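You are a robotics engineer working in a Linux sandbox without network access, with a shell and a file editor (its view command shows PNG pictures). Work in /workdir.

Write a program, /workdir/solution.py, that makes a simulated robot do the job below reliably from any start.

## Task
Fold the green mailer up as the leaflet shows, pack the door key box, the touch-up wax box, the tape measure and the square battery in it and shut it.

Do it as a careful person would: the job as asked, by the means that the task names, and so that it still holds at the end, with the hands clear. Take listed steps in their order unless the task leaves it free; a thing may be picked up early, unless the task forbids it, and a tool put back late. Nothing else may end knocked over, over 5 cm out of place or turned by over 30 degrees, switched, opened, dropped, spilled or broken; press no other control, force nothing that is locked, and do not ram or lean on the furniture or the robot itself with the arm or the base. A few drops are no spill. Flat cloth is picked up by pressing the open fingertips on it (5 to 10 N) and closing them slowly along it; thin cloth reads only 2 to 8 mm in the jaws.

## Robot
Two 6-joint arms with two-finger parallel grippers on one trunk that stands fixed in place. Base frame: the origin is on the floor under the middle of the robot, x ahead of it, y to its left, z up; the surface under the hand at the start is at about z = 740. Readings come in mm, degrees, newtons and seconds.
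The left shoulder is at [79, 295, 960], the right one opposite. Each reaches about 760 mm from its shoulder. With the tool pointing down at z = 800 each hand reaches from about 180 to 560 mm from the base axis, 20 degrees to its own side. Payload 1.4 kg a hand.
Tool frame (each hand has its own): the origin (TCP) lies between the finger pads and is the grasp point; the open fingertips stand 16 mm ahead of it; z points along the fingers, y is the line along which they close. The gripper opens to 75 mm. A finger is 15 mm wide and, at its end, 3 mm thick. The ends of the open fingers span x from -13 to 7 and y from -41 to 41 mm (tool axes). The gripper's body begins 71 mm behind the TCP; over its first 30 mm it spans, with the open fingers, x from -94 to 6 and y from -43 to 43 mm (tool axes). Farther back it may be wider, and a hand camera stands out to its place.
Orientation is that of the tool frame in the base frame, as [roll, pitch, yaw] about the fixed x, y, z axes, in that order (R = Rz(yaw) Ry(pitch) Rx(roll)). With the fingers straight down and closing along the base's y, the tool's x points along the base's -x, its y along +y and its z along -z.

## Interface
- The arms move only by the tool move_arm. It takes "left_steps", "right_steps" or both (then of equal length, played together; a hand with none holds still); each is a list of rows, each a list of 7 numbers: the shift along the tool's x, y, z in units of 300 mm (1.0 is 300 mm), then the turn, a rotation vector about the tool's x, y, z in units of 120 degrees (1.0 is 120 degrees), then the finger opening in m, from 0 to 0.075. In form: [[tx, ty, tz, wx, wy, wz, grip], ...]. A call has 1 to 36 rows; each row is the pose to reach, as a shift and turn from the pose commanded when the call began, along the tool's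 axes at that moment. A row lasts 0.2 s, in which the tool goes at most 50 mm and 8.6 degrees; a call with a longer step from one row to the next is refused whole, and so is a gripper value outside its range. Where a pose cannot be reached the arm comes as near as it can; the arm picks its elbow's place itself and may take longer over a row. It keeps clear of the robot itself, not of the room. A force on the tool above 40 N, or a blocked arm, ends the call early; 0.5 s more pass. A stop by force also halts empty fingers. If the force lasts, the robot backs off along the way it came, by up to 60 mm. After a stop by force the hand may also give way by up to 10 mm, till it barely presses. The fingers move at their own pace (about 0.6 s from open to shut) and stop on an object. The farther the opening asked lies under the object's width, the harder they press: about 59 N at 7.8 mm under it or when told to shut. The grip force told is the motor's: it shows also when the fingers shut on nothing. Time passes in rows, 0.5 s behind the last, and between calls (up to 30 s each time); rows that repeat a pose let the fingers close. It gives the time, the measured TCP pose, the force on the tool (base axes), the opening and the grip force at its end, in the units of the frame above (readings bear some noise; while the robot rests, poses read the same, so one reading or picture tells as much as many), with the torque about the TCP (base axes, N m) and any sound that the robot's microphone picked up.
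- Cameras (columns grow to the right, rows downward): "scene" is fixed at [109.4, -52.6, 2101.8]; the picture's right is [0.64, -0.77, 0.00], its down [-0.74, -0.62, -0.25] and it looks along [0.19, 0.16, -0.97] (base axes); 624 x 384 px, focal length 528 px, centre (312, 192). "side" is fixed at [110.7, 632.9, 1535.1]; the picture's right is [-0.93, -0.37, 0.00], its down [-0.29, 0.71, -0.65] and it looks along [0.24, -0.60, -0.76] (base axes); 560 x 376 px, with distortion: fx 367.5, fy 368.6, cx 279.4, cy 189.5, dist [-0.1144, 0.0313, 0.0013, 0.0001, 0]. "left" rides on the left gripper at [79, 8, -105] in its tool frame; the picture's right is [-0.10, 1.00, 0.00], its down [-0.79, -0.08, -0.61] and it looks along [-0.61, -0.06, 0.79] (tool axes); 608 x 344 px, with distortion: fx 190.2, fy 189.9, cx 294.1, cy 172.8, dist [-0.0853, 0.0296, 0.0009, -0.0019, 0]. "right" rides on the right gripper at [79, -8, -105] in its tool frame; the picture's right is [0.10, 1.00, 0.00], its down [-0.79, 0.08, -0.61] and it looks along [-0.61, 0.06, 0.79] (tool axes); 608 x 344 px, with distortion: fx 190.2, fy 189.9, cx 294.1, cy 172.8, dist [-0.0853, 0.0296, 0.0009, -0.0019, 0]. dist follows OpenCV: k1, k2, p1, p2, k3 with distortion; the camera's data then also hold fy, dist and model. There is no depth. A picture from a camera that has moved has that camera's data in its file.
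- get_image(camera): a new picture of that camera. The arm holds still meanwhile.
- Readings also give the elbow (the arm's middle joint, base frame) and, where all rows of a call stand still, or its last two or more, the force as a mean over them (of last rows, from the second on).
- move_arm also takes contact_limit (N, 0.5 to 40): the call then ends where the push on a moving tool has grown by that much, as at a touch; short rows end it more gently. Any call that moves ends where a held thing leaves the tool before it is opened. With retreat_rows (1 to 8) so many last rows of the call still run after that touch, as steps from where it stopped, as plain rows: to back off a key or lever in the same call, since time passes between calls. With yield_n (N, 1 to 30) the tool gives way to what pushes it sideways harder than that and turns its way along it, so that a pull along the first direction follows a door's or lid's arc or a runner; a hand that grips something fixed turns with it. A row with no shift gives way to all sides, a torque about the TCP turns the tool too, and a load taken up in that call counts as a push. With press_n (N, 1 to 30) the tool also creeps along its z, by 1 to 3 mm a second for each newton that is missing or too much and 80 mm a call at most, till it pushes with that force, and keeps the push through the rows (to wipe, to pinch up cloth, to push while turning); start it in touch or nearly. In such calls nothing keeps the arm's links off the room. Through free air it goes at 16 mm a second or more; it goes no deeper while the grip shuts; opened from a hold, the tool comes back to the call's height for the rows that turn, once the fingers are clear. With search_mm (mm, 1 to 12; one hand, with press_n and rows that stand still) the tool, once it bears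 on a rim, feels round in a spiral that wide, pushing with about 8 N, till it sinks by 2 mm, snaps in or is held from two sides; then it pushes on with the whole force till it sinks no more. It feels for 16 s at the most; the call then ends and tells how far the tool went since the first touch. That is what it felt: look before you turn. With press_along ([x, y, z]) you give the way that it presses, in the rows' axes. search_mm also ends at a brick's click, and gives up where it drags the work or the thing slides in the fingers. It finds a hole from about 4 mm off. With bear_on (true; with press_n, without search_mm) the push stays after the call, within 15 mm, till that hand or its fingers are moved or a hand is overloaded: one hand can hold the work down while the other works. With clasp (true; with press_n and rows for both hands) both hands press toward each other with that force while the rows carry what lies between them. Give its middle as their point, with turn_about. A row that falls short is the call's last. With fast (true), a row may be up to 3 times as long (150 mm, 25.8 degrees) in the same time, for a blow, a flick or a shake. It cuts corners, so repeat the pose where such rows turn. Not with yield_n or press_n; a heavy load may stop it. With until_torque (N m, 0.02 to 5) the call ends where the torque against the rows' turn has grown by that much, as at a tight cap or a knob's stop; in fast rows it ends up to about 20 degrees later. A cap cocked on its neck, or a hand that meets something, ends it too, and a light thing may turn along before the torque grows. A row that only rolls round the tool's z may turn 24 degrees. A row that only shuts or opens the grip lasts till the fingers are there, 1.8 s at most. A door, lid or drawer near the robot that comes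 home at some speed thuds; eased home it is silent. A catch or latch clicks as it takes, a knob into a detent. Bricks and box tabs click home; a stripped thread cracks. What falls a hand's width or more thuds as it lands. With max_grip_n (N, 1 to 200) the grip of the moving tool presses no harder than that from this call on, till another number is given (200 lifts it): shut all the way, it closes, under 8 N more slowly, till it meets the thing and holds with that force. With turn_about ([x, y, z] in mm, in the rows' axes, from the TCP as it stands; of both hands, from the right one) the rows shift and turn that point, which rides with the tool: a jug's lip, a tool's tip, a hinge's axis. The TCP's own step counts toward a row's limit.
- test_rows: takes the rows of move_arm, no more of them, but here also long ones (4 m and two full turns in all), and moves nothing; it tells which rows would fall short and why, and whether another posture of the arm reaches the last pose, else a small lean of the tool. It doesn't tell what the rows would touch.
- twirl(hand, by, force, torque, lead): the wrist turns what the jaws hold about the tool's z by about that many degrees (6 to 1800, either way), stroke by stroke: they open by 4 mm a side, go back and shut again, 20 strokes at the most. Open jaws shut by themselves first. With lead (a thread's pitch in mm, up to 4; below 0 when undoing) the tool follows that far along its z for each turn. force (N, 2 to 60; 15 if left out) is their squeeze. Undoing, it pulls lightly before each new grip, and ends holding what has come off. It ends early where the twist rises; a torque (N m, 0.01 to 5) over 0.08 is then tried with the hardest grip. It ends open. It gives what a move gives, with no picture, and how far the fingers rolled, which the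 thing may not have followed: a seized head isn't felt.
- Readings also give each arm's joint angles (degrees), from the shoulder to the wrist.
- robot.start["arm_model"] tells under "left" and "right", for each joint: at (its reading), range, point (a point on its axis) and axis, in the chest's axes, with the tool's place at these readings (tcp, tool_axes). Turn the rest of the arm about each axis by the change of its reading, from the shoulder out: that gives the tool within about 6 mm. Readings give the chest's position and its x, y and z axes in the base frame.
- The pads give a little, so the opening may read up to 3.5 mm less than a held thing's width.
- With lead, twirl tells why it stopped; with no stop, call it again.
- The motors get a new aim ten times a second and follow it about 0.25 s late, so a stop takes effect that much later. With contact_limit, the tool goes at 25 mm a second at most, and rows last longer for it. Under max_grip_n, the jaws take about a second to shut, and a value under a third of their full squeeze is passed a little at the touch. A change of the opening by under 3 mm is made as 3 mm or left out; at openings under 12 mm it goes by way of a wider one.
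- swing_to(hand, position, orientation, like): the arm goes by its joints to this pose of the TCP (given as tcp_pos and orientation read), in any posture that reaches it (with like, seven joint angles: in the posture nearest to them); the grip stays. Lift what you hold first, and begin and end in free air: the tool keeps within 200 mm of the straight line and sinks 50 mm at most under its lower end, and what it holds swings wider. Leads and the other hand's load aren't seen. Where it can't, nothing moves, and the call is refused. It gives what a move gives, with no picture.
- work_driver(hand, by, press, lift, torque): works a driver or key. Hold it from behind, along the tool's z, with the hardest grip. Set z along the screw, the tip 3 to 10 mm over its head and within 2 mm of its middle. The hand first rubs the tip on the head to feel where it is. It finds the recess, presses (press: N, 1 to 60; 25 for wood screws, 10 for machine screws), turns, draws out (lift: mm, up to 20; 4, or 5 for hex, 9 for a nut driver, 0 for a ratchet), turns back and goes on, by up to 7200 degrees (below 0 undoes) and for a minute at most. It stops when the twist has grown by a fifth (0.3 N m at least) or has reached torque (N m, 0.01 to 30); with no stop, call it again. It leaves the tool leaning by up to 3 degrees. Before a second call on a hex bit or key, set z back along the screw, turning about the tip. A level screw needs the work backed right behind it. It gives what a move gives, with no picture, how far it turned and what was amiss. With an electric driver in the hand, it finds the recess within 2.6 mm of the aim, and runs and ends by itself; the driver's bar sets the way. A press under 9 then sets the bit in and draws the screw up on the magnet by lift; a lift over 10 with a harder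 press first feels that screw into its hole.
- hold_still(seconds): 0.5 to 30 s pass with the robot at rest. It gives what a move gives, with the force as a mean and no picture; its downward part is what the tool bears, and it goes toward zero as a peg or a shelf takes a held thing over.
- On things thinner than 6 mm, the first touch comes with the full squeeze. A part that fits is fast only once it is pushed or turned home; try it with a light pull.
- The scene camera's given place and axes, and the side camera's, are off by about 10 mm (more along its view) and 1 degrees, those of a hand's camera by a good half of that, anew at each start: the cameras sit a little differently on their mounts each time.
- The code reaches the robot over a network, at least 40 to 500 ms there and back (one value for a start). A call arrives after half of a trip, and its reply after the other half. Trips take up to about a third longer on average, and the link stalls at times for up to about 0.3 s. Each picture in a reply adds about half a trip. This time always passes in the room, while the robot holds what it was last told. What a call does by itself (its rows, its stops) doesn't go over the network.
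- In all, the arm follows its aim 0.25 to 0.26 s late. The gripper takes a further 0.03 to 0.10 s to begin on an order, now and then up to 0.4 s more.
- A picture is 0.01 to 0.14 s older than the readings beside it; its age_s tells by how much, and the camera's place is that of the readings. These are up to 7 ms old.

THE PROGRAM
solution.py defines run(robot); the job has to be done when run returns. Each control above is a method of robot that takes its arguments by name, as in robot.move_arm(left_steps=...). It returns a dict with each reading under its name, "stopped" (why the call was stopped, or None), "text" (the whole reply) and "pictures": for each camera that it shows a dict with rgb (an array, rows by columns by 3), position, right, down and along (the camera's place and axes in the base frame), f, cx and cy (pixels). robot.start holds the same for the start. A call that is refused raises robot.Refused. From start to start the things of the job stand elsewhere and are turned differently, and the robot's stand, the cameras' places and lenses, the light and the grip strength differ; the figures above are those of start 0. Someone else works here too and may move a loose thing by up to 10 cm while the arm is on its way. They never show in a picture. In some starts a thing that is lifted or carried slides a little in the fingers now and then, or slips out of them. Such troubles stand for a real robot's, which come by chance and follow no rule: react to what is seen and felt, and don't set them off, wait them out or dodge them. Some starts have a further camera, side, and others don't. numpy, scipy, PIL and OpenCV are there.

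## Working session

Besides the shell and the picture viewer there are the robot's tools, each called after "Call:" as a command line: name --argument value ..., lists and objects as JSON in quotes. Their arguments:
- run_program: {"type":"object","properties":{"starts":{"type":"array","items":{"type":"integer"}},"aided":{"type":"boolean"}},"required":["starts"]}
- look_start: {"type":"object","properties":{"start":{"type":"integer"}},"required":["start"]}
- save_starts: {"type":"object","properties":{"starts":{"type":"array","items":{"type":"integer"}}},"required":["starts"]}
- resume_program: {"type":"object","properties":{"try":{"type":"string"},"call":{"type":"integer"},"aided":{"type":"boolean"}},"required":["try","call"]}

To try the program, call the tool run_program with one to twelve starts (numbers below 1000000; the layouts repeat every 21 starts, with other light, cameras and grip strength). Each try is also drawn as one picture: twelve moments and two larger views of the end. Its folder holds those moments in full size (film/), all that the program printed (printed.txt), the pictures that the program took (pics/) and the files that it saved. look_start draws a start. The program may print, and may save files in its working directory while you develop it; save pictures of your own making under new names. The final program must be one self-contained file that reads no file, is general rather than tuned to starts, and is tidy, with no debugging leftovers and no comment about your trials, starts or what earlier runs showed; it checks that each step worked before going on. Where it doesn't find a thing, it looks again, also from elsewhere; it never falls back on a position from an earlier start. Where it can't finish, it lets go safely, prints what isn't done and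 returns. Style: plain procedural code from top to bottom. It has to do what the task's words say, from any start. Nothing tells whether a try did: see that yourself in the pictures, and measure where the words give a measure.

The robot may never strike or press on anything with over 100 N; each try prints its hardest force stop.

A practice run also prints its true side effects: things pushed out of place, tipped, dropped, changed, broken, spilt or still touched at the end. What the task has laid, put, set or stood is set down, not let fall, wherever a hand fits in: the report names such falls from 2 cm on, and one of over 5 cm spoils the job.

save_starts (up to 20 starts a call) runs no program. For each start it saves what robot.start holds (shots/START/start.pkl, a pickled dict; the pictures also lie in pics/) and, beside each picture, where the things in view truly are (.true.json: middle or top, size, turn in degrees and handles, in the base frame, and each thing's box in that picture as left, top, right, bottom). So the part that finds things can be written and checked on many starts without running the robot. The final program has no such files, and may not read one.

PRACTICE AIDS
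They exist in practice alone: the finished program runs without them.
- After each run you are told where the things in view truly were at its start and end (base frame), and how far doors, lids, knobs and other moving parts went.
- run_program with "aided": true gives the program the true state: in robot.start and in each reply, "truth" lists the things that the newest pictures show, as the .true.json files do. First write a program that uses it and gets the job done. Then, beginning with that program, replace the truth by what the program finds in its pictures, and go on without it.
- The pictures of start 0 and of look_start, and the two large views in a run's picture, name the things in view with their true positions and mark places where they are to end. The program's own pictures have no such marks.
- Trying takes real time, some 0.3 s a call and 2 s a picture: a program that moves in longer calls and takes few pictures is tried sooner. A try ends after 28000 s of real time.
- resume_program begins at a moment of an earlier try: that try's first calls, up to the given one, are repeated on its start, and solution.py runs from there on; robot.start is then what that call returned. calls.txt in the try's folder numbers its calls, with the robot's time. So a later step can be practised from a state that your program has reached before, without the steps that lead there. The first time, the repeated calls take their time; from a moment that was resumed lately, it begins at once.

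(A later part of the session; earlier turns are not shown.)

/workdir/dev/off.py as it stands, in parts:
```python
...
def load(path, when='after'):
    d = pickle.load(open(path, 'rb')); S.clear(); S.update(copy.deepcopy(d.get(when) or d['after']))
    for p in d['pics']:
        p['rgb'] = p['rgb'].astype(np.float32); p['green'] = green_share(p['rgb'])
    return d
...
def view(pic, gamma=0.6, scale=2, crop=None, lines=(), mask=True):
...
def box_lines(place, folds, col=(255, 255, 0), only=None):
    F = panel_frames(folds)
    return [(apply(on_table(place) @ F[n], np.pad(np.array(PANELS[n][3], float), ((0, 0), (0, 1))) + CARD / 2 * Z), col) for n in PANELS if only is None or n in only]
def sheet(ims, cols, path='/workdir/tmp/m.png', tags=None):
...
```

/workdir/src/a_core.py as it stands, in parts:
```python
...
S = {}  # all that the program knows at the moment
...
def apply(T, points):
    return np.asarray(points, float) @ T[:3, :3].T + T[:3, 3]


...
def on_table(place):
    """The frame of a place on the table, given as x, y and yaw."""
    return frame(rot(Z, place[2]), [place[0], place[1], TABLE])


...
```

View /workdir/tmp/m.png

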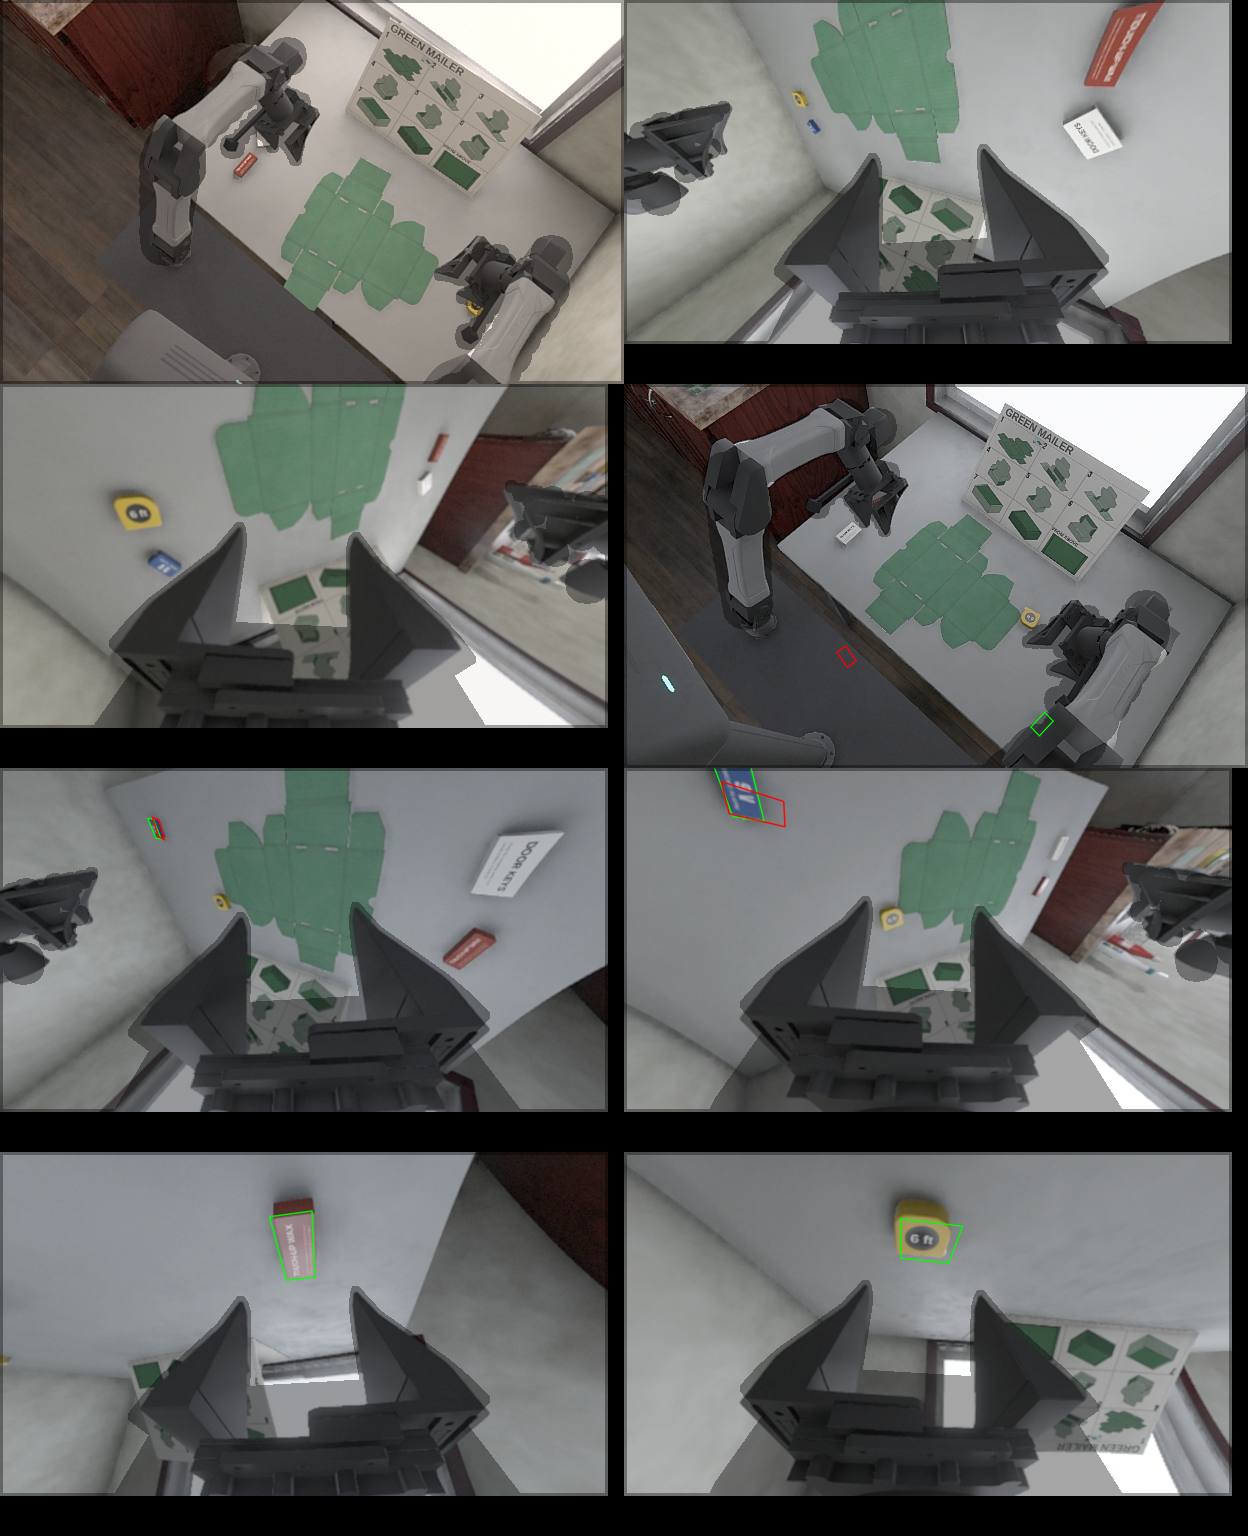

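```bash
cd /workdir; sed -n '/packing the door key/,/folding the tuck/p' runs/045_start11/log.txt | grep "^  [0-9]" | grep -v "stand_back\|find_things" | sed 's/ Fr=.*RI=[0-9]*//; s/ [RL][A-Z]*=[0-9]*//g' | cut -c1-200
```

```text
  261 t656 pick_up:7 l(-394,-8,66) w75 F(-1,5,-1) box(385,-11,-93) Ba=89
  263 t658 pick_up:16 l(-395,-6,31) w64 F(0,2,3) box(385,-11,-93) Ba=89
  264 t660 pick_up:17 l(-398,-3,7) w64 F(1,1,3) box(385,-11,-93) Ba=89
  265 t662 pick_up:18 l(-396,-1,7) w40 F(3,-2,1) box(385,-11,-93) Ba=89
  266 t663 pick_up:21 l(-397,-3,33) w40 F(1,-1,-4) box(385,-11,-93) Ba=89
  267 t666 carry:4 l(-161,-14,39) w40 F(-3,-4,1) box(385,-11,-93) Fr=90 Ba=89
  268 t670 pack:9 l(-46,-1,69) w40 F(-4,-5,1) box(385,-11,-93) Fr=90 Ba=89
  269 t671 put_down:2 l(-47,0,33) w40 F(2,-1,2) box(385,-11,-93)
  270 t673 put_down:3 l(-46,2,14) w40 F(1,0,2) box(385,-11,-93)
  271 t675 put_down:6 l(-47,1,14) w48 F(-2,-3,1) box(385,-11,-93)
  272 t676 put_down:7 l(-49,1,34) w48 F(1,-1,-4) box(385,-11,-93)
  273 t678 put_down:8 l(-46,4,92) w48 F(-1,0,-3) box(385,-11,-93) Fr=90 Ba=89
  274 t680 pack:11 l(-164,-11,123) w48 F(3,3,1) box(385,-11,-93) Fr=90
  305 t740 pick_up:7 l(-412,119,67) w75 F(1,0,2) box(385,-11,-93)
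  307 t742 let_go:12 l(-413,119,67) w75 F(0,2,3) box(385,-11,-93)
  308 t745 let_go:13 l(-421,80,182) w75 F(2,0,-3) box(385,-11,-93)
  313 t754 pick_up:7 l(-411,123,69) w75 F(0,2,3) box(385,-11,-93)
  315 t757 pick_up:16 l(-414,121,34) w52 F(0,0,1) box(385,-11,-93)
  316 t759 pick_up:17 l(-414,123,8) w52 F(1,-1,3) box(385,-11,-93)
  317 t761 pick_up:18 l(-415,122,7) w28 F(3,-7,2) box(385,-11,-93)
  318 t762 pick_up:21 l(-414,122,31) w27 F(1,-1,-3) box(385,-11,-93)
  319 t766 carry:4 l(-166,-15,32) w27 F(1,6,-3) box(385,-11,-93) Fr=90 Ba=89
  320 t769 pack:9 l(-4,-1,66) w27 F(-4,-5,0) box(385,-11,-93)
  321 t771 put_down:2 l(-5,2,30) w27 F(2,-1,2) box(385,-11,-93)
  322 t773 put_down:3 l(-4,4,10) w27 F(1,0,2) box(385,-11,-93)
  323 t774 put_down:6 l(-5,3,9) w35 F(2,2,2) box(385,-11,-93)
  324 t776 put_down:7 l(-5,1,30) w35 F(-1,0,-4) box(385,-11,-93)
  325 t778 put_down:8 l(-3,5,89) w35 F(0,-1,-3) box(385,-11,-93)
  326 t780 pack:11 l(-166,-9,121) w35 F(2,4,0) box(385,-11,-93) Fr=90
  331 t791 pick_up:7 r(330,160,68) w75 F(0,0,3) box(385,-11,-93)
  333 t794 pick_up:7 r(347,137,66) w75 F(-1,-2,-2) box(385,-11,-93)
  335 t799 pick_up:7 r(344,146,63) w75 F(0,6,-1) box(385,-11,-93)
  337 t802 pick_up:16 r(330,155,34) w68 F(-1,-5,2) box(385,-11,-93)
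  338 t804 pick_up:17 r(329,156,9) w68 F(0,1,2) box(385,-11,-93)
  339 t806 pick_up:18 r(330,156,8) w43 F(-1,-4,3) box(385,-11,-93)
  340 t807 pick_up:21 r(328,154,30) w43 F(0,0,-4) box(385,-11,-93)
  341 t810 carry:4 r(164,-22,36) w43 F(-2,4,-3) box(371,20,-99)
  342 t813 pack:9 r(46,11,72) w43 F(5,-4,1) box(377,16,-96)
  343 t815 put_down:2 r(41,26,66) w43 F(0,-4,15) box(390,14,-95)
  344 t817 put_down:3 r(38,29,60) w43 F(0,-8,22) box(392,15,-96)
  345 t819 put_down:6 r(50,15,13) w51 F(-1,0,4) box(393,15,-95)
  346 t820 put_down:7 r(48,12,34) w52 F(0,-1,-3) box(393,15,-95)
  347 t822 put_down:8 r(43,15,92) w52 F(1,1,-3) box(393,15,-95)
  348 t824 pack:11 r(163,-17,125) w52 F(-5,3,2) box(393,15,-95)
  353 t836 pick_up:7 r(345,-25,64) w75 F(0,5,-2) box(393,15,-95)
  355 t838 pick_up:16 r(347,-31,31) w72 F(-1,0,3) box(393,15,-95)
  356 t841 pick_up:17 r(348,-28,6) w72 F(-2,1,3) box(393,15,-95)
  357 t842 pick_up:18 r(349,-28,6) w48 F(-1,-2,2) box(393,15,-95)
  358 t844 pick_up:21 r(347,-27,31) w47 F(1,1,-4) box(393,15,-95)
  359 t851 carry:4 r(163,-31,56) w47 F(4,-4,2) box(393,15,-95)
  360 t854 pack:9 r(44,-20,88) w47 F(6,-6,0) box(393,15,-95)
  361 t856 put_down:2 r(44,-20,51) w47 F(-1,-1,2) box(393,15,-95)
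  362 t858 put_down:3 r(44,-20,31) w47 F(0,-1,2) box(393,15,-95)
  363 t859 put_down:6 r(43,-21,31) w55 F(4,-2,0) box(393,15,-95)
  364 t861 put_down:7 r(48,-21,52) w55 F(0,0,-3) box(393,15,-95)
  365 t863 put_down:8 r(45,-21,110) w55 F(1,0,-2) box(393,15,-95)
  366 t865 pack:11 r(165,-30,140) w55 F(-5,3,0) box(393,15,-95)
```

```bash
cd /workdir; sed -n '/laying the mailer/,/packing the door key/p' runs/045_start11/log.txt | grep "^  [0-9]" | grep -v "stand_back\|find_things" | cut -c3-190
```

```text
54 t107 drag_blank:17 l(21,-49,92) w0 F(7,0,0) r(37,158,91) w0 F(9,5,-1) box(472,135,178) 
55 t109 drag_blank:18 l(24,-51,28) w0 F(-1,0,2) r(34,163,27) w0 F(0,0,2) box(472,135,178) 
56 t111 drag_blank:19 l(20,-50,5) w0 F(1,-1,7) r(30,159,3) w0 F(0,1,6) box(472,135,178) 
57 t116 drag_blank:20 l(94,58,5) w0 F(-7,-2,5) r(105,258,4) w0 F(-6,-3,1) box(411,56,177) 
58 t118 drag_blank:21 l(109,48,14) w0 F(1,1,-3) r(110,262,15) w0 F(0,0,-3) box(409,53,177) 
59 t120 drag_blank:22 l(104,51,93) w0 F(0,0,-3) r(106,260,93) w0 F(1,0,-3) box(409,53,177) 
64 t127 drag_blank:17 l(2,-58,93) w0 F(1,-1,2) r(5,161,92) w0 F(0,1,2) box(409,53,177) 
65 t129 drag_blank:18 l(4,-61,27) w0 F(0,2,3) r(6,162,26) w0 F(0,0,2) box(409,53,177) 
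66 t131 drag_blank:19 l(1,-59,5) w0 F(2,-2,8) r(1,160,3) w0 F(3,1,9) box(409,53,177) 
67 t134 drag_blank:20 l(18,-41,5) w0 F(-7,-2,3) r(13,173,4) w0 F(-6,-2,2) box(398,44,177) 
68 t136 drag_blank:21 l(28,-46,17) w0 F(2,0,-3) r(14,173,18) w0 F(1,1,-2) box(396,43,177) 
69 t138 drag_blank:22 l(26,-46,92) w0 F(0,1,-2) r(14,173,92) w0 F(0,1,-3) box(396,43,177) 
74 t145 lift_front_edge:2 l(-24,-79,66) w75 F(9,-2,0) box(396,43,177) 
75 t146 lift_front_edge:3 l(-23,-82,20) w75 F(0,0,1) box(396,43,177) 
76 t150 lift_front_edge:4 l(-28,-79,3) w75 F(4,-2,21) box(396,43,177) 
77 t151 lift_front_edge:5 l(-28,-83,2) w61 F(5,-3,20) box(397,45,177) 
78 t157 lift_front_edge:8 l(-31,-73,5) w0 F(0,1,11) box(401,57,179) Fr=4
79 t159 lift_front_edge:9 l(-31,-74,7) w0 F(-7,4,-1) box(401,57,179) Fr=4
80 t160 lift_front_edge:10 l(-29,-80,21) w74 F(-8,2,4) box(399,44,179) Fr=5
81 t162 lift_front_edge:11 l(-27,-79,43) w75 F(0,0,-3) box(399,43,179) Fr=5
82 t165 crease_long_walls:3 r(-18,131,100) w0 F(0,2,2) box(399,43,179) Fr=5
83 t170 crease_long_walls:4 l(-19,-122,28) w35 F(0,-1,2) r(-20,86,20) w0 F(7,3,2) box(399,43,179) Fr=5
84 t174 crease_long_walls:6 l(-21,-114,19) w35 F(2,-1,4) r(-18,87,0) w0 F(3,1,18) box(399,43,179) Fr=5
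85 t177 crease_long_walls:8 l(-23,-82,19) w35 F(-3,-2,0) box(399,43,179)^3/3 Fr=8 Ba=3
86 t178 crease_long_walls:9 l(-22,-80,23) w2 F(2,3,-1) box(399,43,179)^5/4 Fr=24 Ba=4
87 t183 crease_long_walls:11 l(-22,9,131) w2 F(9,-5,-3) box(397,10,179)^51/69 Fr=13 Ba=69
88 t186 crease_long_walls:12 r(-17,87,11) w0 F(1,-1,-3) box(394,6,179)^54/66 Fr=16 Ba=63 Li=4
89 t189 crease_long_walls:13 l(-20,-82,25) w2 F(5,2,5) r(-18,141,138) w0 F(1,-1,-3) box(393,44,177)^6/6 Fr=22 Ba=30
90 t196 crease_long_walls:15 l(-18,-74,29) w2 F(-2,0,2) box(393,48,177) Fr=60 Ba=29
91 t197 crease_long_walls:16 l(-21,-72,30) w30 F(4,1,2) box(393,46,177) Fr=52 Ba=29
92 t199 crease_long_walls:17 l(-19,-100,78) w30 F(0,1,-3) box(393,46,177) Fr=52 Ba=29
97 t207 overfold_long_walls:3 l(-19,-141,77) w0 F(-2,0,2) r(-16,59,171) w0 F(7,2,-1) box(393,46,177) Fr=52 Ba=29
98 t209 overfold_long_walls:4 l(-16,-96,15) w0 F(1,-2,3) r(-16,28,18) w0 F(-1,0,2) box(393,46,177) Fr=52 Ba=29
99 t214 overfold_long_walls:5 r(-18,27,1) w0 F(3,2,18) box(393,46,177) Fr=52 Ba=29
100 t219 overfold_long_walls:8 l(-14,-40,20) w0 F(0,-7,9) box(393,45,177) Fr=135 Ba=29
101 t222 overfold_long_walls:9 r(-18,25,15) w0 F(0,0,-4) box(391,30,176) Fr=129 Ba=29
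102 t228 overfold_long_walls:10 r(-12,208,31) w0 F(-6,2,-4) box(391,30,176) Fr=128 Ba=29
103 t234 overfold_long_walls:11 r(-17,63,56) w0 F(6,5,5) box(391,30,176) Fr=129 Ba=99
104 t238 overfold_long_walls:14 r(-18,39,27) w0 F(5,10,11) box(391,30,176) Fr=130 Ba=140 LBE=-6
106 t268 overfold_long_walls:16 r(-18,132,54) w0 F(-4,-2,-4) box(391,30,176) Fr=130 Ba=84
107 t272 overfold_long_walls:17 l(-17,-138,68) w0 F(0,1,-4) box(389,17,176) Fr=76 Ba=82
108 t274 overfold_long_walls:18 l(-22,-158,149) w0 F(0,1,-3) r(-23,211,119) w0 F(-1,0,-2) box(389,17,176) Fr=76 Ba=82
113 t282 turn_mailer:2 l(61,-353,158) w75 F(-6,-1,0) box(389,17,176) Fr=76 Ba=82
114 t286 turn_mailer:3 r(15,-45,166) w60 F(9,9,-4) box(389,17,176) Fr=76 Ba=82
115 t288 turn_mailer:4 r(35,-62,79) w60 F(-1,-1,2) box(389,17,176) Fr=76 Ba=82
116 t290 turn_mailer:5 r(31,-58,34) w60 F(1,0,2) box(389,17,176) Fr=76 Ba=82
117 t292 turn_mailer:6 r(31,-52,29) w2 F(-5,-9,0) box(389,15,176) Fr=86 Ba=80
118 t299 slide_to_work:5 r(47,54,33) w2 F(-4,-5,-3) box(393,1,-91)^4/3 Fr=84 Ba=78
119 t301 turn_mailer:9 r(33,-58,33) w50 F(0,-1,-3) box(392,1,-91) Fr=76 Ba=78
120 t302 turn_mailer:10 r(30,-58,99) w50 F(1,0,-4) box(392,1,-91) Fr=76 Ba=78
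125 t315 take_front:4 r(136,-95,115) w54 F(0,5,-1) box(392,1,-91) Fr=76 Ba=78
126 t316 take_front:5 r(46,-68,82) w54 F(3,-2,2) box(392,1,-91) Fr=76 Ba=78
127 t318 take_front:6 r(48,-69,35) w54 F(1,0,3) box(392,1,-91) Fr=76 Ba=78
128 t320 take_front:7 r(44,-59,39) w3 F(2,-5,2) box(396,5,-91) Fr=76 Ba=78
129 t323 slide_to_work:5 r(44,-60,40) w3 F(-1,-1,-3) box(394,5,-90) Fr=76 Ba=78
130 t325 take_front:11 r(47,-62,36) w3 F(4,-4,12) box(390,2,-91) Fr=84 Ba=78
133 t332 fold_ear:6 l(-181,83,72) w0 F(0,0,2) box(390,2,-91) Fr=84
134 t334 fold_ear:7 l(-110,80,23) w0 F(-1,0,2) box(390,2,-91) Fr=84 Ba=78
136 t345 fold_ear:8 l(-52,53,38) w0 F(-3,-3,4) box(390,2,-91) Fr=84 Ba=65 LBE=156
137 t348 fold_ear:9 l(-174,31,48) w0 F(2,-3,2) box(390,2,-91) Fr=84 LBE=89
138 t351 fold_ear:6 l(-180,-86,75) w0 F(-3,2,-1) box(390,2,-91) Fr=84 Ba=65
139 t352 fold_ear:7 l(-111,-89,24) w0 F(-1,-4,2) box(390,2,-91) Fr=84 Ba=65
141 t363 fold_ear:8 l(-54,-45,28) w0 F(-2,6,-2) box(392,1,-92) Fr=84 Ba=65 LFE=172 LBE=89
142 t366 fold_ear:9 l(-174,-29,45) w0 F(2,-1,-4) box(392,1,-92) Fr=84 LFE=100 LBE=89
146 t376 release_front:3 r(41,-51,45) w3 F(1,-4,0) box(396,7,-92)^5/4 Fr=82 Ba=65 LFE=100 LBE=89
147 t378 release_front:4 r(44,-55,39) w44 F(2,-4,2) box(396,8,-93) Fr=76 Ba=67 LFE=100
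148 t380 release_front:5 r(132,-78,119) w44 F(-2,4,0) box(396,8,-93) Fr=76 Ba=67
153 t390 take_front:4 l(-133,-92,117) w54 F(-1,5,0) box(396,8,-93) Fr=76 Ba=67 LFE=100 LBE=89
154 t392 take_front:5 l(-47,-71,80) w54 F(-3,-4,0) box(396,8,-93) Fr=76 Ba=67 LFE=100 LBE=89
155 t394 take_front:6 l(-47,-69,34) w54 F(-1,1,2) box(396,8,-93) Fr=76 Ba=67 LFE=100 LBE=89
156 t395 take_front:7 l(-44,-62,37) w3 F(0,-5,2) box(394,6,-93) Fr=78 Ba=68 LFE=100 LBE=89
157 t398 slide_to_work:5 l(-35,-67,39) w3 F(0,4,0) box(392,0,-90) Fr=78 Ba=68 LFE=100 LBE=89
158 t401 take_front:11 l(-49,-61,36) w3 F(-2,-3,13) box(390,1,-90) Fr=83 Ba=68 LFE=100 LBE=89
161 t407 fold_ear:6 r(183,81,72) w0 F(0,1,2) box(390,1,-90) Fr=83 Ba=68 LFE=100 LBE=89
162 t409 fold_ear:7 r(110,81,24) w0 F(1,1,3) box(390,1,-90) Fr=83 Ba=68 LFE=100 LBE=89
164 t420 fold_ear:8 r(52,52,36) w0 F(3,-4,3) box(390,1,-90) Fr=83 Ba=63 LFE=100 RBE=154 LBE=89
165 t424 fold_ear:9 r(175,27,49) w0 F(-2,-5,3) box(390,1,-90) Fr=84 LFE=100 RBE=89 LBE=89
166 t426 fold_ear:6 r(180,-87,73) w0 F(1,4,-2) box(390,1,-90) Fr=84 Ba=64 LFE=100 LBE=89
167 t428 fold_ear:7 r(111,-89,23) w0 F(1,-2,3) box(390,1,-90) Fr=84 Ba=64 LFE=100 LBE=89
169 t438 fold_ear:8 r(53,-50,29) w0 F(1,5,-1) box(391,1,-89) Fr=84 Ba=64 RFE=172 LFE=100 RBE=89 LBE=89
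170 t441 fold_ear:9 r(174,-27,45) w0 F(-2,0,-4) box(391,1,-89) Fr=84 RFE=99 LFE=100 RBE=89 LBE=89
174 t450 fold:4 r(200,-7,109) w0 F(0,0,2) box(391,1,-89) Fr=84 Ba=64 RFE=99 LFE=100 LBE=89
175 t454 right_back_wall:3 r(73,81,31) w0 F(1,0,2) box(391,1,-89) Fr=84 Ba=66 LFE=100 RBE=89 LBE=89
176 t457 right_back_wall:4 r(75,86,37) w0 F(0,-6,3) box(390,1,-90) Fr=84 Ba=84 LFE=100 RBE=89 LBE=89
177 t460 right_back_wall:5 r(199,-5,49) w0 F(2,3,-3) box(390,1,-90) Fr=84 Ba=84 LFE=100 RBE=89 LBE=89
178 t462 get_under_flap:4 l(-45,-56,68) w3 F(1,-2,-3) r(240,-32,24) w0 F(-1,1,2) box(385,-1,-88)^16/16 Fr=71 Ba=80 RFE=99 LFE=100 LBE=89
179 t464 get_under_flap:5 r(199,-33,3) w0 F(0,-2,3) box(383,0,-88)^16/16 Fr=72 Ba=79 RFE=99 LFE=100 LBE=89
180 t468 get_under_flap:6 l(-54,-58,36) w3 F(0,1,16) r(168,-15,40) w0 F(5,4,-3) box(386,7,-87) Fr=88 RFE=99 LFE=100 RBE=89 LBE=89 RO=18 RT=13 RI=11
182 t480 crease_wall_top:4 r(66,-9,59) w0 F(0,-3,12) box(386,8,-87) Fr=88 RFE=99 LFE=100 RBE=99 LBE=89 RO=90 RT=77 RI=10
183 t485 crease_wall_top:5 r(149,-4,63) w0 F(-2,-4,3) box(386,8,-87) Fr=89 RFE=99 LFE=100 RBE=89 LBE=89 RO=51 RT=42
184 t488 right_back_wall:3 r(74,81,32) w0 F(0,0,2) box(386,8,-87) Fr=88 Ba=80 LFE=100 RBE=89 LBE=89 RO=51 RT=42
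185 t491 right_back_wall:4 r(75,87,37) w0 F(-1,-5,4) box(385,7,-88) Fr=89 Ba=79 LFE=100 RBE=89 LBE=89 RO=51 RT=42
186 t494 right_back_wall:5 r(198,-4,50) w0 F(2,3,-3) box(385,7,-88) Fr=89 Ba=79 RFE=99 LFE=100 LBE=89 RO=51 RT=42
187 t496 roll_side_wall:2 r(161,-16,58) w0 F(3,4,-3) box(385,7,-88) Fr=89 RFE=99 LFE=100 RBE=89 LBE=89 RO=51 RT=42
188 t498 roll_side_wall:6 r(114,-13,79) w40 F(2,6,-3) box(385,7,-88) Fr=89 RFE=99 LFE=100 RBE=89 LBE=89 RO=60 RT=42
189 t500 roll_side_wall:6 r(86,-14,65) w66 F(2,1,3) box(385,7,-88) Fr=89 RFE=99 LFE=100 RBE=89 LBE=89 RO=73 RT=57 RI=3
190 t502 roll_side_wall:6 r(66,-13,49) w72 F(0,3,-3) box(385,7,-88) Fr=89 RFE=99 LFE=100 RBE=89 LBE=89 RO=83 RT=71 RI=6
191 t504 roll_side_wall:6 r(62,-10,41) w64 F(-1,2,-1) box(385,7,-88) Fr=89 RFE=99 LFE=100 RBE=98 LBE=89 RO=91 RT=75 RI=14
192 t506 roll_side_wall:6 r(62,-6,36) w54 F(-1,0,-2) box(385,7,-88) Fr=89 Ba=80 RFE=99 LFE=100 RBE=97 LBE=89 RO=90 RT=75 RI=36
193 t508 roll_side_wall:6 r(64,-6,32) w42 F(2,-4,3) box(385,7,-88) Fr=89 Ba=80 RFE=99 LFE=100 RBE=92 LBE=89 RO=89 RT=75 RI=55
194 t510 roll_side_wall:6 r(70,-5,28) w29 F(3,-4,2) box(385,7,-88) Fr=89 Ba=80 RFE=92 LFE=100 RBE=89 LBE=89 RO=88 RT=72 RI=79
195 t511 roll_side_wall:6 r(73,-5,27) w19 F(4,-4,3) box(385,7,-88) Fr=89 Ba=81 RFE=91 LFE=100 RBE=89 LBE=89 RO=89 RT=72 RI=93
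196 t512 roll_side_wall:6 r(75,-5,26) w12 F(3,-5,3) box(385,7,-88) Fr=88 RFE=90 LFE=100 RBE=90 LBE=89 RO=90 RT=71 RI=103
197 t514 seat_side_wall:5 r(76,-6,35) w18 F(-6,5,0) box(385,7,-88) Fr=89 RFE=89 LFE=100 RBE=89 LBE=89 RO=89 RT=67 RI=97
198 t516 seat_side_wall:6 r(79,-6,35) w11 F(-4,0,-1) box(385,6,-88) Fr=89 RFE=90 LFE=100 RBE=89 LBE=89 RO=90 RT=71 RI=105
199 t518 seat_side_wall:8 r(79,-10,33) w10 F(8,-5,9) box(385,5,-89) Fr=88 RFE=90 LFE=100 RBE=90 LBE=89 RO=90 RT=72 RI=108
200 t520 seat_side_wall:8 r(79,-10,32) w14 F(11,-4,9) box(386,5,-88) Fr=88 RFE=90 LFE=100 RBE=90 LBE=89 RO=90 RT=76 RI=104
201 t522 seat_side_wall:9 r(79,-9,31) w20 F(-6,3,-2) box(386,5,-88) Fr=88 RFE=89 LFE=100 RBE=89 LBE=89 RO=89 RT=67 RI=103
202 t524 seat_side_wall:5 r(79,-8,45) w15 F(-5,3,-2) box(386,5,-88) Fr=88 RFE=89 LFE=100 RBE=89 LBE=89 RO=89 RT=64 RI=99
203 t526 seat_side_wall:6 r(81,-8,44) w10 F(-5,2,0) box(386,5,-88) Fr=88 RFE=90 LFE=100 RBE=89 LBE=89 RO=90 RT=70 RI=108
204 t529 seat_side_wall:8 r(79,-11,42) w10 F(7,-3,9) box(386,5,-88) Fr=88 RFE=90 LFE=100 RBE=90 LBE=89 RO=90 RT=76 RI=104
205 t531 seat_side_wall:8 r(79,-11,42) w12 F(8,-4,9) box(386,5,-88) Fr=88 RFE=90 LFE=100 RBE=90 LBE=89 RO=90 RT=80 RI=100 heard: click, click
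206 t533 seat_side_wall:9 r(85,-9,41) w20 F(-5,4,-2) box(386,5,-88) Fr=88 RFE=90 LFE=100 RBE=90 LBE=89 RO=90 RT=77 RI=102
207 t534 seat_side_wall:10 r(86,-6,42) w24 F(-5,4,-1) box(386,4,-88) Fr=88 RFE=90 LFE=100 RBE=90 LBE=89 RO=90 RT=77 RI=102
208 t537 seat_side_wall:11 r(194,-17,129) w30 F(0,-4,1) box(386,4,-89) Fr=89 Ba=88 RFE=90 LFE=100 LBE=89
212 t545 release_front:3 l(-44,-53,38) w3 F(-1,-3,-3) box(384,3,-89) Fr=89 Ba=88 RFE=90 LFE=100 LBE=89 RI=102
213 t546 release_front:4 l(-44,-56,38) w44 F(-1,-5,1) box(383,2,-89) Fr=89 Ba=88 RFE=90 LFE=100 LBE=89 RI=102
214 t548 release_front:5 l(-133,-75,119) w44 F(3,3,-1) box(383,2,-89) Fr=89 LFE=100 LBE=89
219 t559 take_front:4 r(136,-85,117) w54 F(0,5,1) box(383,2,-89) Fr=89 RFE=90 RBE=90 RO=90 RT=77 RI=102
220 t560 take_front:5 r(45,-61,81) w54 F(3,-4,0) box(383,2,-89) Fr=89 Ba=88 RFE=90 LFE=100 RBE=90 RO=90 RT=77 RI=102
221 t562 take_front:6 r(46,-60,38) w54 F(-1,0,3) box(383,2,-89) Fr=89 Ba=88 RFE=90 LFE=100 RBE=90 RO=90 RT=77 RI=102
222 t564 take_front:7 r(45,-54,38) w3 F(3,-6,1) box(379,2,-89) Fr=90 Ba=88 RFE=90 LFE=100 RBE=90 RO=90 RT=77 RI=102
223 t566 slide_to_work:5 r(48,-42,40) w3 F(2,-5,1) box(391,-1,-90) Fr=90 Ba=88 RFE=90 LFE=100 RBE=90 RO=90 RT=77 RI=102
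224 t569 take_front:11 r(46,-58,35) w3 F(1,2,15) box(391,-1,-90) Fr=90 Ba=88 RFE=90 LFE=100 RBE=90 RO=90 RT=77 RI=102
227 t573 fold:4 l(-203,-9,108) w0 F(1,0,2) box(391,-1,-90) Fr=90 Ba=88 RFE=90 RBE=90 RO=90 RT=77 RI=102
228 t576 get_under_flap:4 r(44,-60,66) w3 F(0,-1,-4) l(-241,-30,25) w0 F(1,1,3) box(382,-2,-91)^29/1 Fr=90 Ba=88 RFE=90 RBE=90 RO=90 RT=77 RI=102
229 t578 get_under_flap:5 l(-197,-30,6) w0 F(-2,0,4) box(380,-4,-91)^28/1 Fr=90 Ba=88 RFE=90 RBE=90 RO=90 RT=77 RI=102
230 t582 get_under_flap:6 r(52,-59,35) w3 F(2,0,16) l(-171,-14,40) w0 F(-7,3,-3) box(388,-10,-92) Fr=89 RFE=90 LFE=100 RBE=90 RO=90 LO=14 RT=77 LT=15 RI=102 LI=13
232 t594 crease_wall_top:4 l(-66,-7,62) w0 F(-1,-3,16) box(389,-13,-93) Fr=89 RFE=90 LFE=100 LBE=90 RO=90 LO=90 RT=77 LT=86 RI=102
233 t598 crease_wall_top:5 l(-149,-6,62) w0 F(3,-4,3) box(389,-13,-93) Fr=89 RFE=90 LFE=100 RBE=90 RO=90 LO=51 RT=77 LT=49 RI=102
234 t600 roll_side_wall:2 l(-160,-6,60) w0 F(3,-4,2) box(389,-13,-93) Fr=89 RFE=90 LFE=100 RBE=90 RO=90 LO=51 RT=77 LT=49 RI=102
235 t603 roll_side_wall:6 l(-113,-14,80) w40 F(-2,5,-3) box(389,-13,-93) Fr=89 RFE=90 LFE=100 RO=90 LO=55 RT=77 LT=49 RI=102
236 t605 roll_side_wall:6 l(-85,-13,67) w66 F(-2,1,3) box(389,-13,-93) Fr=90 RFE=90 LFE=100 LBE=89 RO=90 LO=68 RT=77 LT=63 RI=102 LI=3
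237 t607 roll_side_wall:6 l(-66,-13,50) w72 F(-2,1,4) box(389,-13,-93) Fr=90 RFE=90 LFE=100 LBE=89 RO=90 LO=76 RT=77 LT=79 RI=102 LI=6
238 t609 roll_side_wall:6 l(-61,-11,41) w64 F(0,3,-3) box(389,-13,-93) Fr=90 RFE=90 LFE=100 LBE=89 RO=90 LO=86 RT=77 LT=88 RI=102 LI=7
239 t610 roll_side_wall:6 l(-61,-9,37) w54 F(0,-1,-2) box(389,-13,-93) Fr=90 RFE=90 LFE=99 LBE=90 RO=90 LO=90 RT=77 LT=98 RI=102 LI=10
240 t613 roll_side_wall:6 l(-63,-7,33) w43 F(-2,-4,2) box(389,-13,-93) Fr=90 RFE=90 LFE=96 LBE=90 RO=90 LO=90 RT=77 LT=99 RI=102 LI=28
241 t614 roll_side_wall:6 l(-67,-6,29) w28 F(-2,-4,3) box(389,-13,-93) Fr=90 RFE=90 LFE=94 LBE=90 RO=90 LO=90 RT=77 LT=99 RI=102 LI=50
242 t616 roll_side_wall:6 l(-70,-6,29) w21 F(-3,-4,5) box(389,-13,-93) Fr=90 RFE=90 LFE=92 LBE=90 RO=90 LO=90 RT=77 LT=99 RI=102 LI=61
243 t617 roll_side_wall:6 l(-71,-6,29) w19 F(-6,-5,5) box(389,-13,-93) Fr=90 RFE=90 LFE=89 LBE=89 RO=90 LO=89 RT=77 LT=96 RI=102 LI=65
244 t619 seat_side_wall:5 l(-74,-7,31) w19 F(6,5,-6) box(388,-11,-92) Fr=90 RFE=90 LFE=89 LBE=89 RO=90 LO=89 RT=77 LT=96 RI=102 LI=66
245 t621 seat_side_wall:6 l(-74,-7,31) w18 F(4,1,-8) box(388,-11,-92) Fr=90 RFE=90 LFE=89 LBE=89 RO=90 LO=89 RT=77 LT=94 RI=102 LI=68
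246 t623 seat_side_wall:8 l(-78,-10,32) w10 F(-8,-6,7) box(388,-11,-92) Fr=90 RFE=90 LFE=90 LBE=90 RO=90 LO=90 RT=77 LT=78 RI=102 LI=102
247 t625 seat_side_wall:8 l(-79,-10,32) w14 F(-11,-4,10) box(388,-11,-92) Fr=90 RFE=90 LFE=90 LBE=90 RO=90 LO=90 RT=77 LT=87 RI=102 LI=94 heard: click, click
248 t627 seat_side_wall:9 l(-82,-10,31) w20 F(5,3,-2) box(388,-11,-92) Fr=90 RFE=90 LFE=90 LBE=90 RO=90 LO=90 RT=77 LT=88 RI=102 LI=91
249 t628 seat_side_wall:10 l(-84,-8,32) w24 F(1,0,-3) box(388,-11,-92) Fr=90 RFE=90 LFE=90 LBE=90 RO=90 LO=90 RT=77 LT=88 RI=102 LI=91
250 t631 seat_side_wall:11 l(-194,-18,126) w30 F(0,-6,-1) box(388,-10,-92) Fr=90 Ba=89 RFE=90 RBE=90 RO=90 RT=77 RI=102
254 t639 release_front:3 r(42,-57,39) w3 F(-2,5,-1) box(388,-10,-92)^6/4 Fr=90 Ba=89 RFE=90 LFE=90 RBE=90 RO=90 RT=77 RI=102
255 t640 release_front:4 r(45,-57,38) w44 F(3,-1,-2) box(385,-11,-93) Fr=90 Ba=89 RFE=90 LFE=90 RBE=90 RO=90 RT=77 RI=102
256 t642 release_front:5 r(132,-75,119) w44 F(-2,4,0) box(385,-11,-93) Fr=90 RFE=90 RBE=90 RO=90 RT=77 RI=102
```

```bash
cd /workdir; grep -h "wing\|let go" runs/039*/log.txt runs/041*/log.txt | sed 's/ [RL][A-Z]*[EOT]=[0-9]*//g; s/ [RL][IO]W=[0-9]*//g' | cut -c1-170
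```

```text
at wing l[-115   74  101] w0 F[-3 11 -3] box(427,-6,1;-94,0) FW=91 
wing 0 l[-114   38  102] w0 F[-3 11 -2] box(426,-5,1;-93,1) FW=91 LLW=16 
wing 15 l[-114   28  103] w0 F[-4 10 -3] box(424,-4,2;-92,1) FW=91 LLW=23 
wing 30 l[-109   20  106] w0 F[-4  9 -2] box(424,-4,2;-92,2) FW=91 LLW=37 
wing 45 l[-102   11  108] w0 F[-4  7 -2] box(424,-4,2;-92,1) FW=91 LLW=59 
wing 60 l[-91   2 108] w0 F[-3  6 -3] box(424,-4,1;-92,1) FW=91 LLW=83 
wing 75 l[-80   2 109] w0 F[-4  6 -3] box(424,-4,1;-92,0) FW=90 LLW=98 
wing 90 l[-66   1 111] w0 F[-1  5 -2] box(424,-4,0;-92,0) FW=90 LLW=104 
wing 105 l[-56   8 111] w0 F[-1  6 -2] box(424,-4,0;-92,0) FW=90 LLW=114 lid=-4 
wing 120 l[-47  18 111] w0 F[ 0  6 -2] box(425,-4,0;-92,0) FW=90 LLW=127 lid=-6 
wing 135 l[-41  28 111] w0 F[ 0  3 -2] box(425,-4,0;-93,0) FW=90 LLW=139 lid=-8 
wing 150 l[-38  36 110] w0 F[-2 -6  2] box(425,-4,0;-93,0) FW=90 LLW=146 lid=-10 
wing 165 l[-35  45 109] w0 F[-1 -9  1] box(425,-4,0;-93,0) FW=90 LLW=154 lid=-11 
wing l[-35  46 109] w0 F[ 1 -9  1] r[ 48 -59  37] w3 F[ 2  1 17] box(425,-4,0;-93,0) FW=90 LLW=155 lid=-11 
let go l[-179    6  125] w0 F[ 2 -5  0] box(425,-3,0;-93,0) BW=89 FW=90 LLW=91 
CKPT wing1 205
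at wing l[-114   74  103] w0 F[-2  9 -3] box(427,-5,1;-94,0) BW=90 FW=91 lid=1 
wing 0 l[-114   38  103] w0 F[-2 12 -2] box(426,-4,1;-93,1) BW=91 FW=91 LLW=16 lid=5 
wing 15 l[-114   28  104] w0 F[-5  8 -3] box(425,-3,2;-92,1) BW=91 FW=91 LLW=23 
wing 30 l[-110   20  105] w0 F[-4  8 -3] box(424,-3,2;-92,2) FW=91 LLW=35 lid=8 
wing 45 l[-102   12  107] w0 F[-5  8 -3] box(424,-3,2;-92,2) FW=91 LLW=58 lid=6 
wing 60 l[-91   3 107] w0 F[-3  7 -3] box(424,-3,1;-92,1) FW=91 LLW=82 TF=52 lid=2 
wing 75 l[-79   2 109] w0 F[-2  6 -3] box(424,-3,1;-92,0) FW=90 LLW=99 TF=52 
wing 90 l[-66   2 111] w0 F[-2  5 -1] box(424,-3,0;-92,0) FW=90 LLW=104 TF=52 lid=-3 
wing 105 l[-56   8 111] w0 F[-2  5 -2] box(425,-3,0;-92,0) FW=90 LLW=115 TF=52 lid=-4 
wing 120 l[-47  16 110] w0 F[-1  6 -1] box(425,-3,0;-92,0) FW=90 LLW=126 TF=52 lid=-6 
wing 135 l[-41  28 111] w0 F[ 1  5 -3] box(425,-3,0;-92,0) FW=90 LLW=138 TF=52 lid=-8 
wing 150 l[-38  36 109] w0 F[-2 -7  0] box(425,-3,0;-92,0) BW=87 FW=90 LLW=146 TF=52 lid=-9 
wing 165 l[-35  46 108] w0 F[-1 -8  1] box(425,-3,0;-93,0) BW=86 FW=90 LLW=155 TF=52 lid=-11 
wing l[-35  47 109] w0 F[ 1 -6 -2] r[ 48 -59  36] w3 F[ 2  1 15] box(425,-3,0;-93,0) BW=86 FW=90 LLW=157 TF=52 lid=-11 
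let go l[-179    8  128] w0 F[ 3 -6  1] box(426,-3,0;-93,0) BW=89 FW=90 LLW=94 lid=-1 
CKPT wing1 215
at wing r[123  74 103] w0 F[ 2  8 -4] box(425,-5,1;-94,0) BW=90 FW=90 LLW=94 
wing 0 r[122  35 100] w0 F[ 2  7 -3] box(425,-6,1;-95,1) BW=91 FW=91 LLW=94 RLW=10 
wing 15 r[120  26 104] w0 F[ 2  7 -3] box(424,-6,2;-95,2) BW=91 FW=91 LLW=94 RLW=16 
wing 30 r[115  17 106] w0 F[ 4  7 -3] box(424,-6,2;-95,2) BW=91 FW=91 LLW=94 RLW=26 
wing 45 r[109  10 105] w0 F[ 3  6 -3] box(424,-6,2;-95,2) BW=91 FW=91 LLW=94 RLW=41 
wing 60 r[100   8 109] w0 F[ 4  6 -2] box(424,-6,2;-95,2) FW=91 LLW=94 RLW=59 lid=7 
wing 75 r[ 89   5 110] w0 F[ 3  6 -2] box(424,-6,2;-95,2) FW=91 LLW=94 RLW=82 lid=3 
wing 90 r[ 78   7 112] w0 F[ 2  5 -3] box(424,-6,1;-95,0) FW=90 RLW=100 TF=52 
wing 105 r[ 68  15 114] w0 F[ 2  6 -3] box(424,-6,1;-95,0) FW=90 RLW=116 TF=52 lid=-2 
wing 120 r[ 59  26 118] w0 F[ 1  6 -3] box(424,-6,0;-95,0) FW=90 RLW=135 TF=52 lid=-4 
wing 135 r[ 52  36 118] w0 F[ 3 -5  0] box(424,-6,0;-95,0) FW=90 RLW=149 TF=52 lid=-5 
wing 150 r[ 49  49 122] w0 F[ 3 -7  3] box(424,-5,0;-95,0) BW=87 FW=90 RLW=166 TF=52 lid=-8 
wing 165 r[ 45  61 125] w0 F[ 4 -8  2] box(424,-5,0;-95,0) BW=86 FW=90 RLW=172 TF=52 lid=-12 
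wing r[ 44  62 125] w0 F[ 3 -7  2] l[-48 -53  37] w3 F[-1 -2 11] box(425,-5,0;-95,0) BW=86 FW=90 RLW=172 TF=52 lid=-12 
let go r[187   7 120] w0 F[-1  0 -3] box(425,-5,1;-95,0) BW=89 FW=90 LLW=94 RLW=100 lid=-1 
CKPT wing2 240
```

```bash
cd /workdir; cat > tmp/v2.py <<'EOF'
exec(open('/workdir/dev/off.py').read())
ims=[];tags=[]
for f in sys.argv[2:]:
    d=load(glob.glob('runs/'+f+'*')[0])
    for p in map(posed,d['pics'][-3:]):
        c=apply(on_table(S['place']),[0,10,50]); sc=3 if p['name']=='scene' else 2
        ims.append(view(p,scale=sc,crop=(c,500,400),mask=False,lines=box_lines(S['place'],S['folds']) if sys.argv[1]=='1' else [])); tags.append(f[-8:]+p['name'])
sheet(ims,3,tags=tags)
EOF
python3 tmp/v2.py 0 045_start11/survey_0124 045_start11/survey_0145 045_start11/survey_0173 045_start11/survey_0211 045_start11/survey_0389
```

```text
(no output)
```

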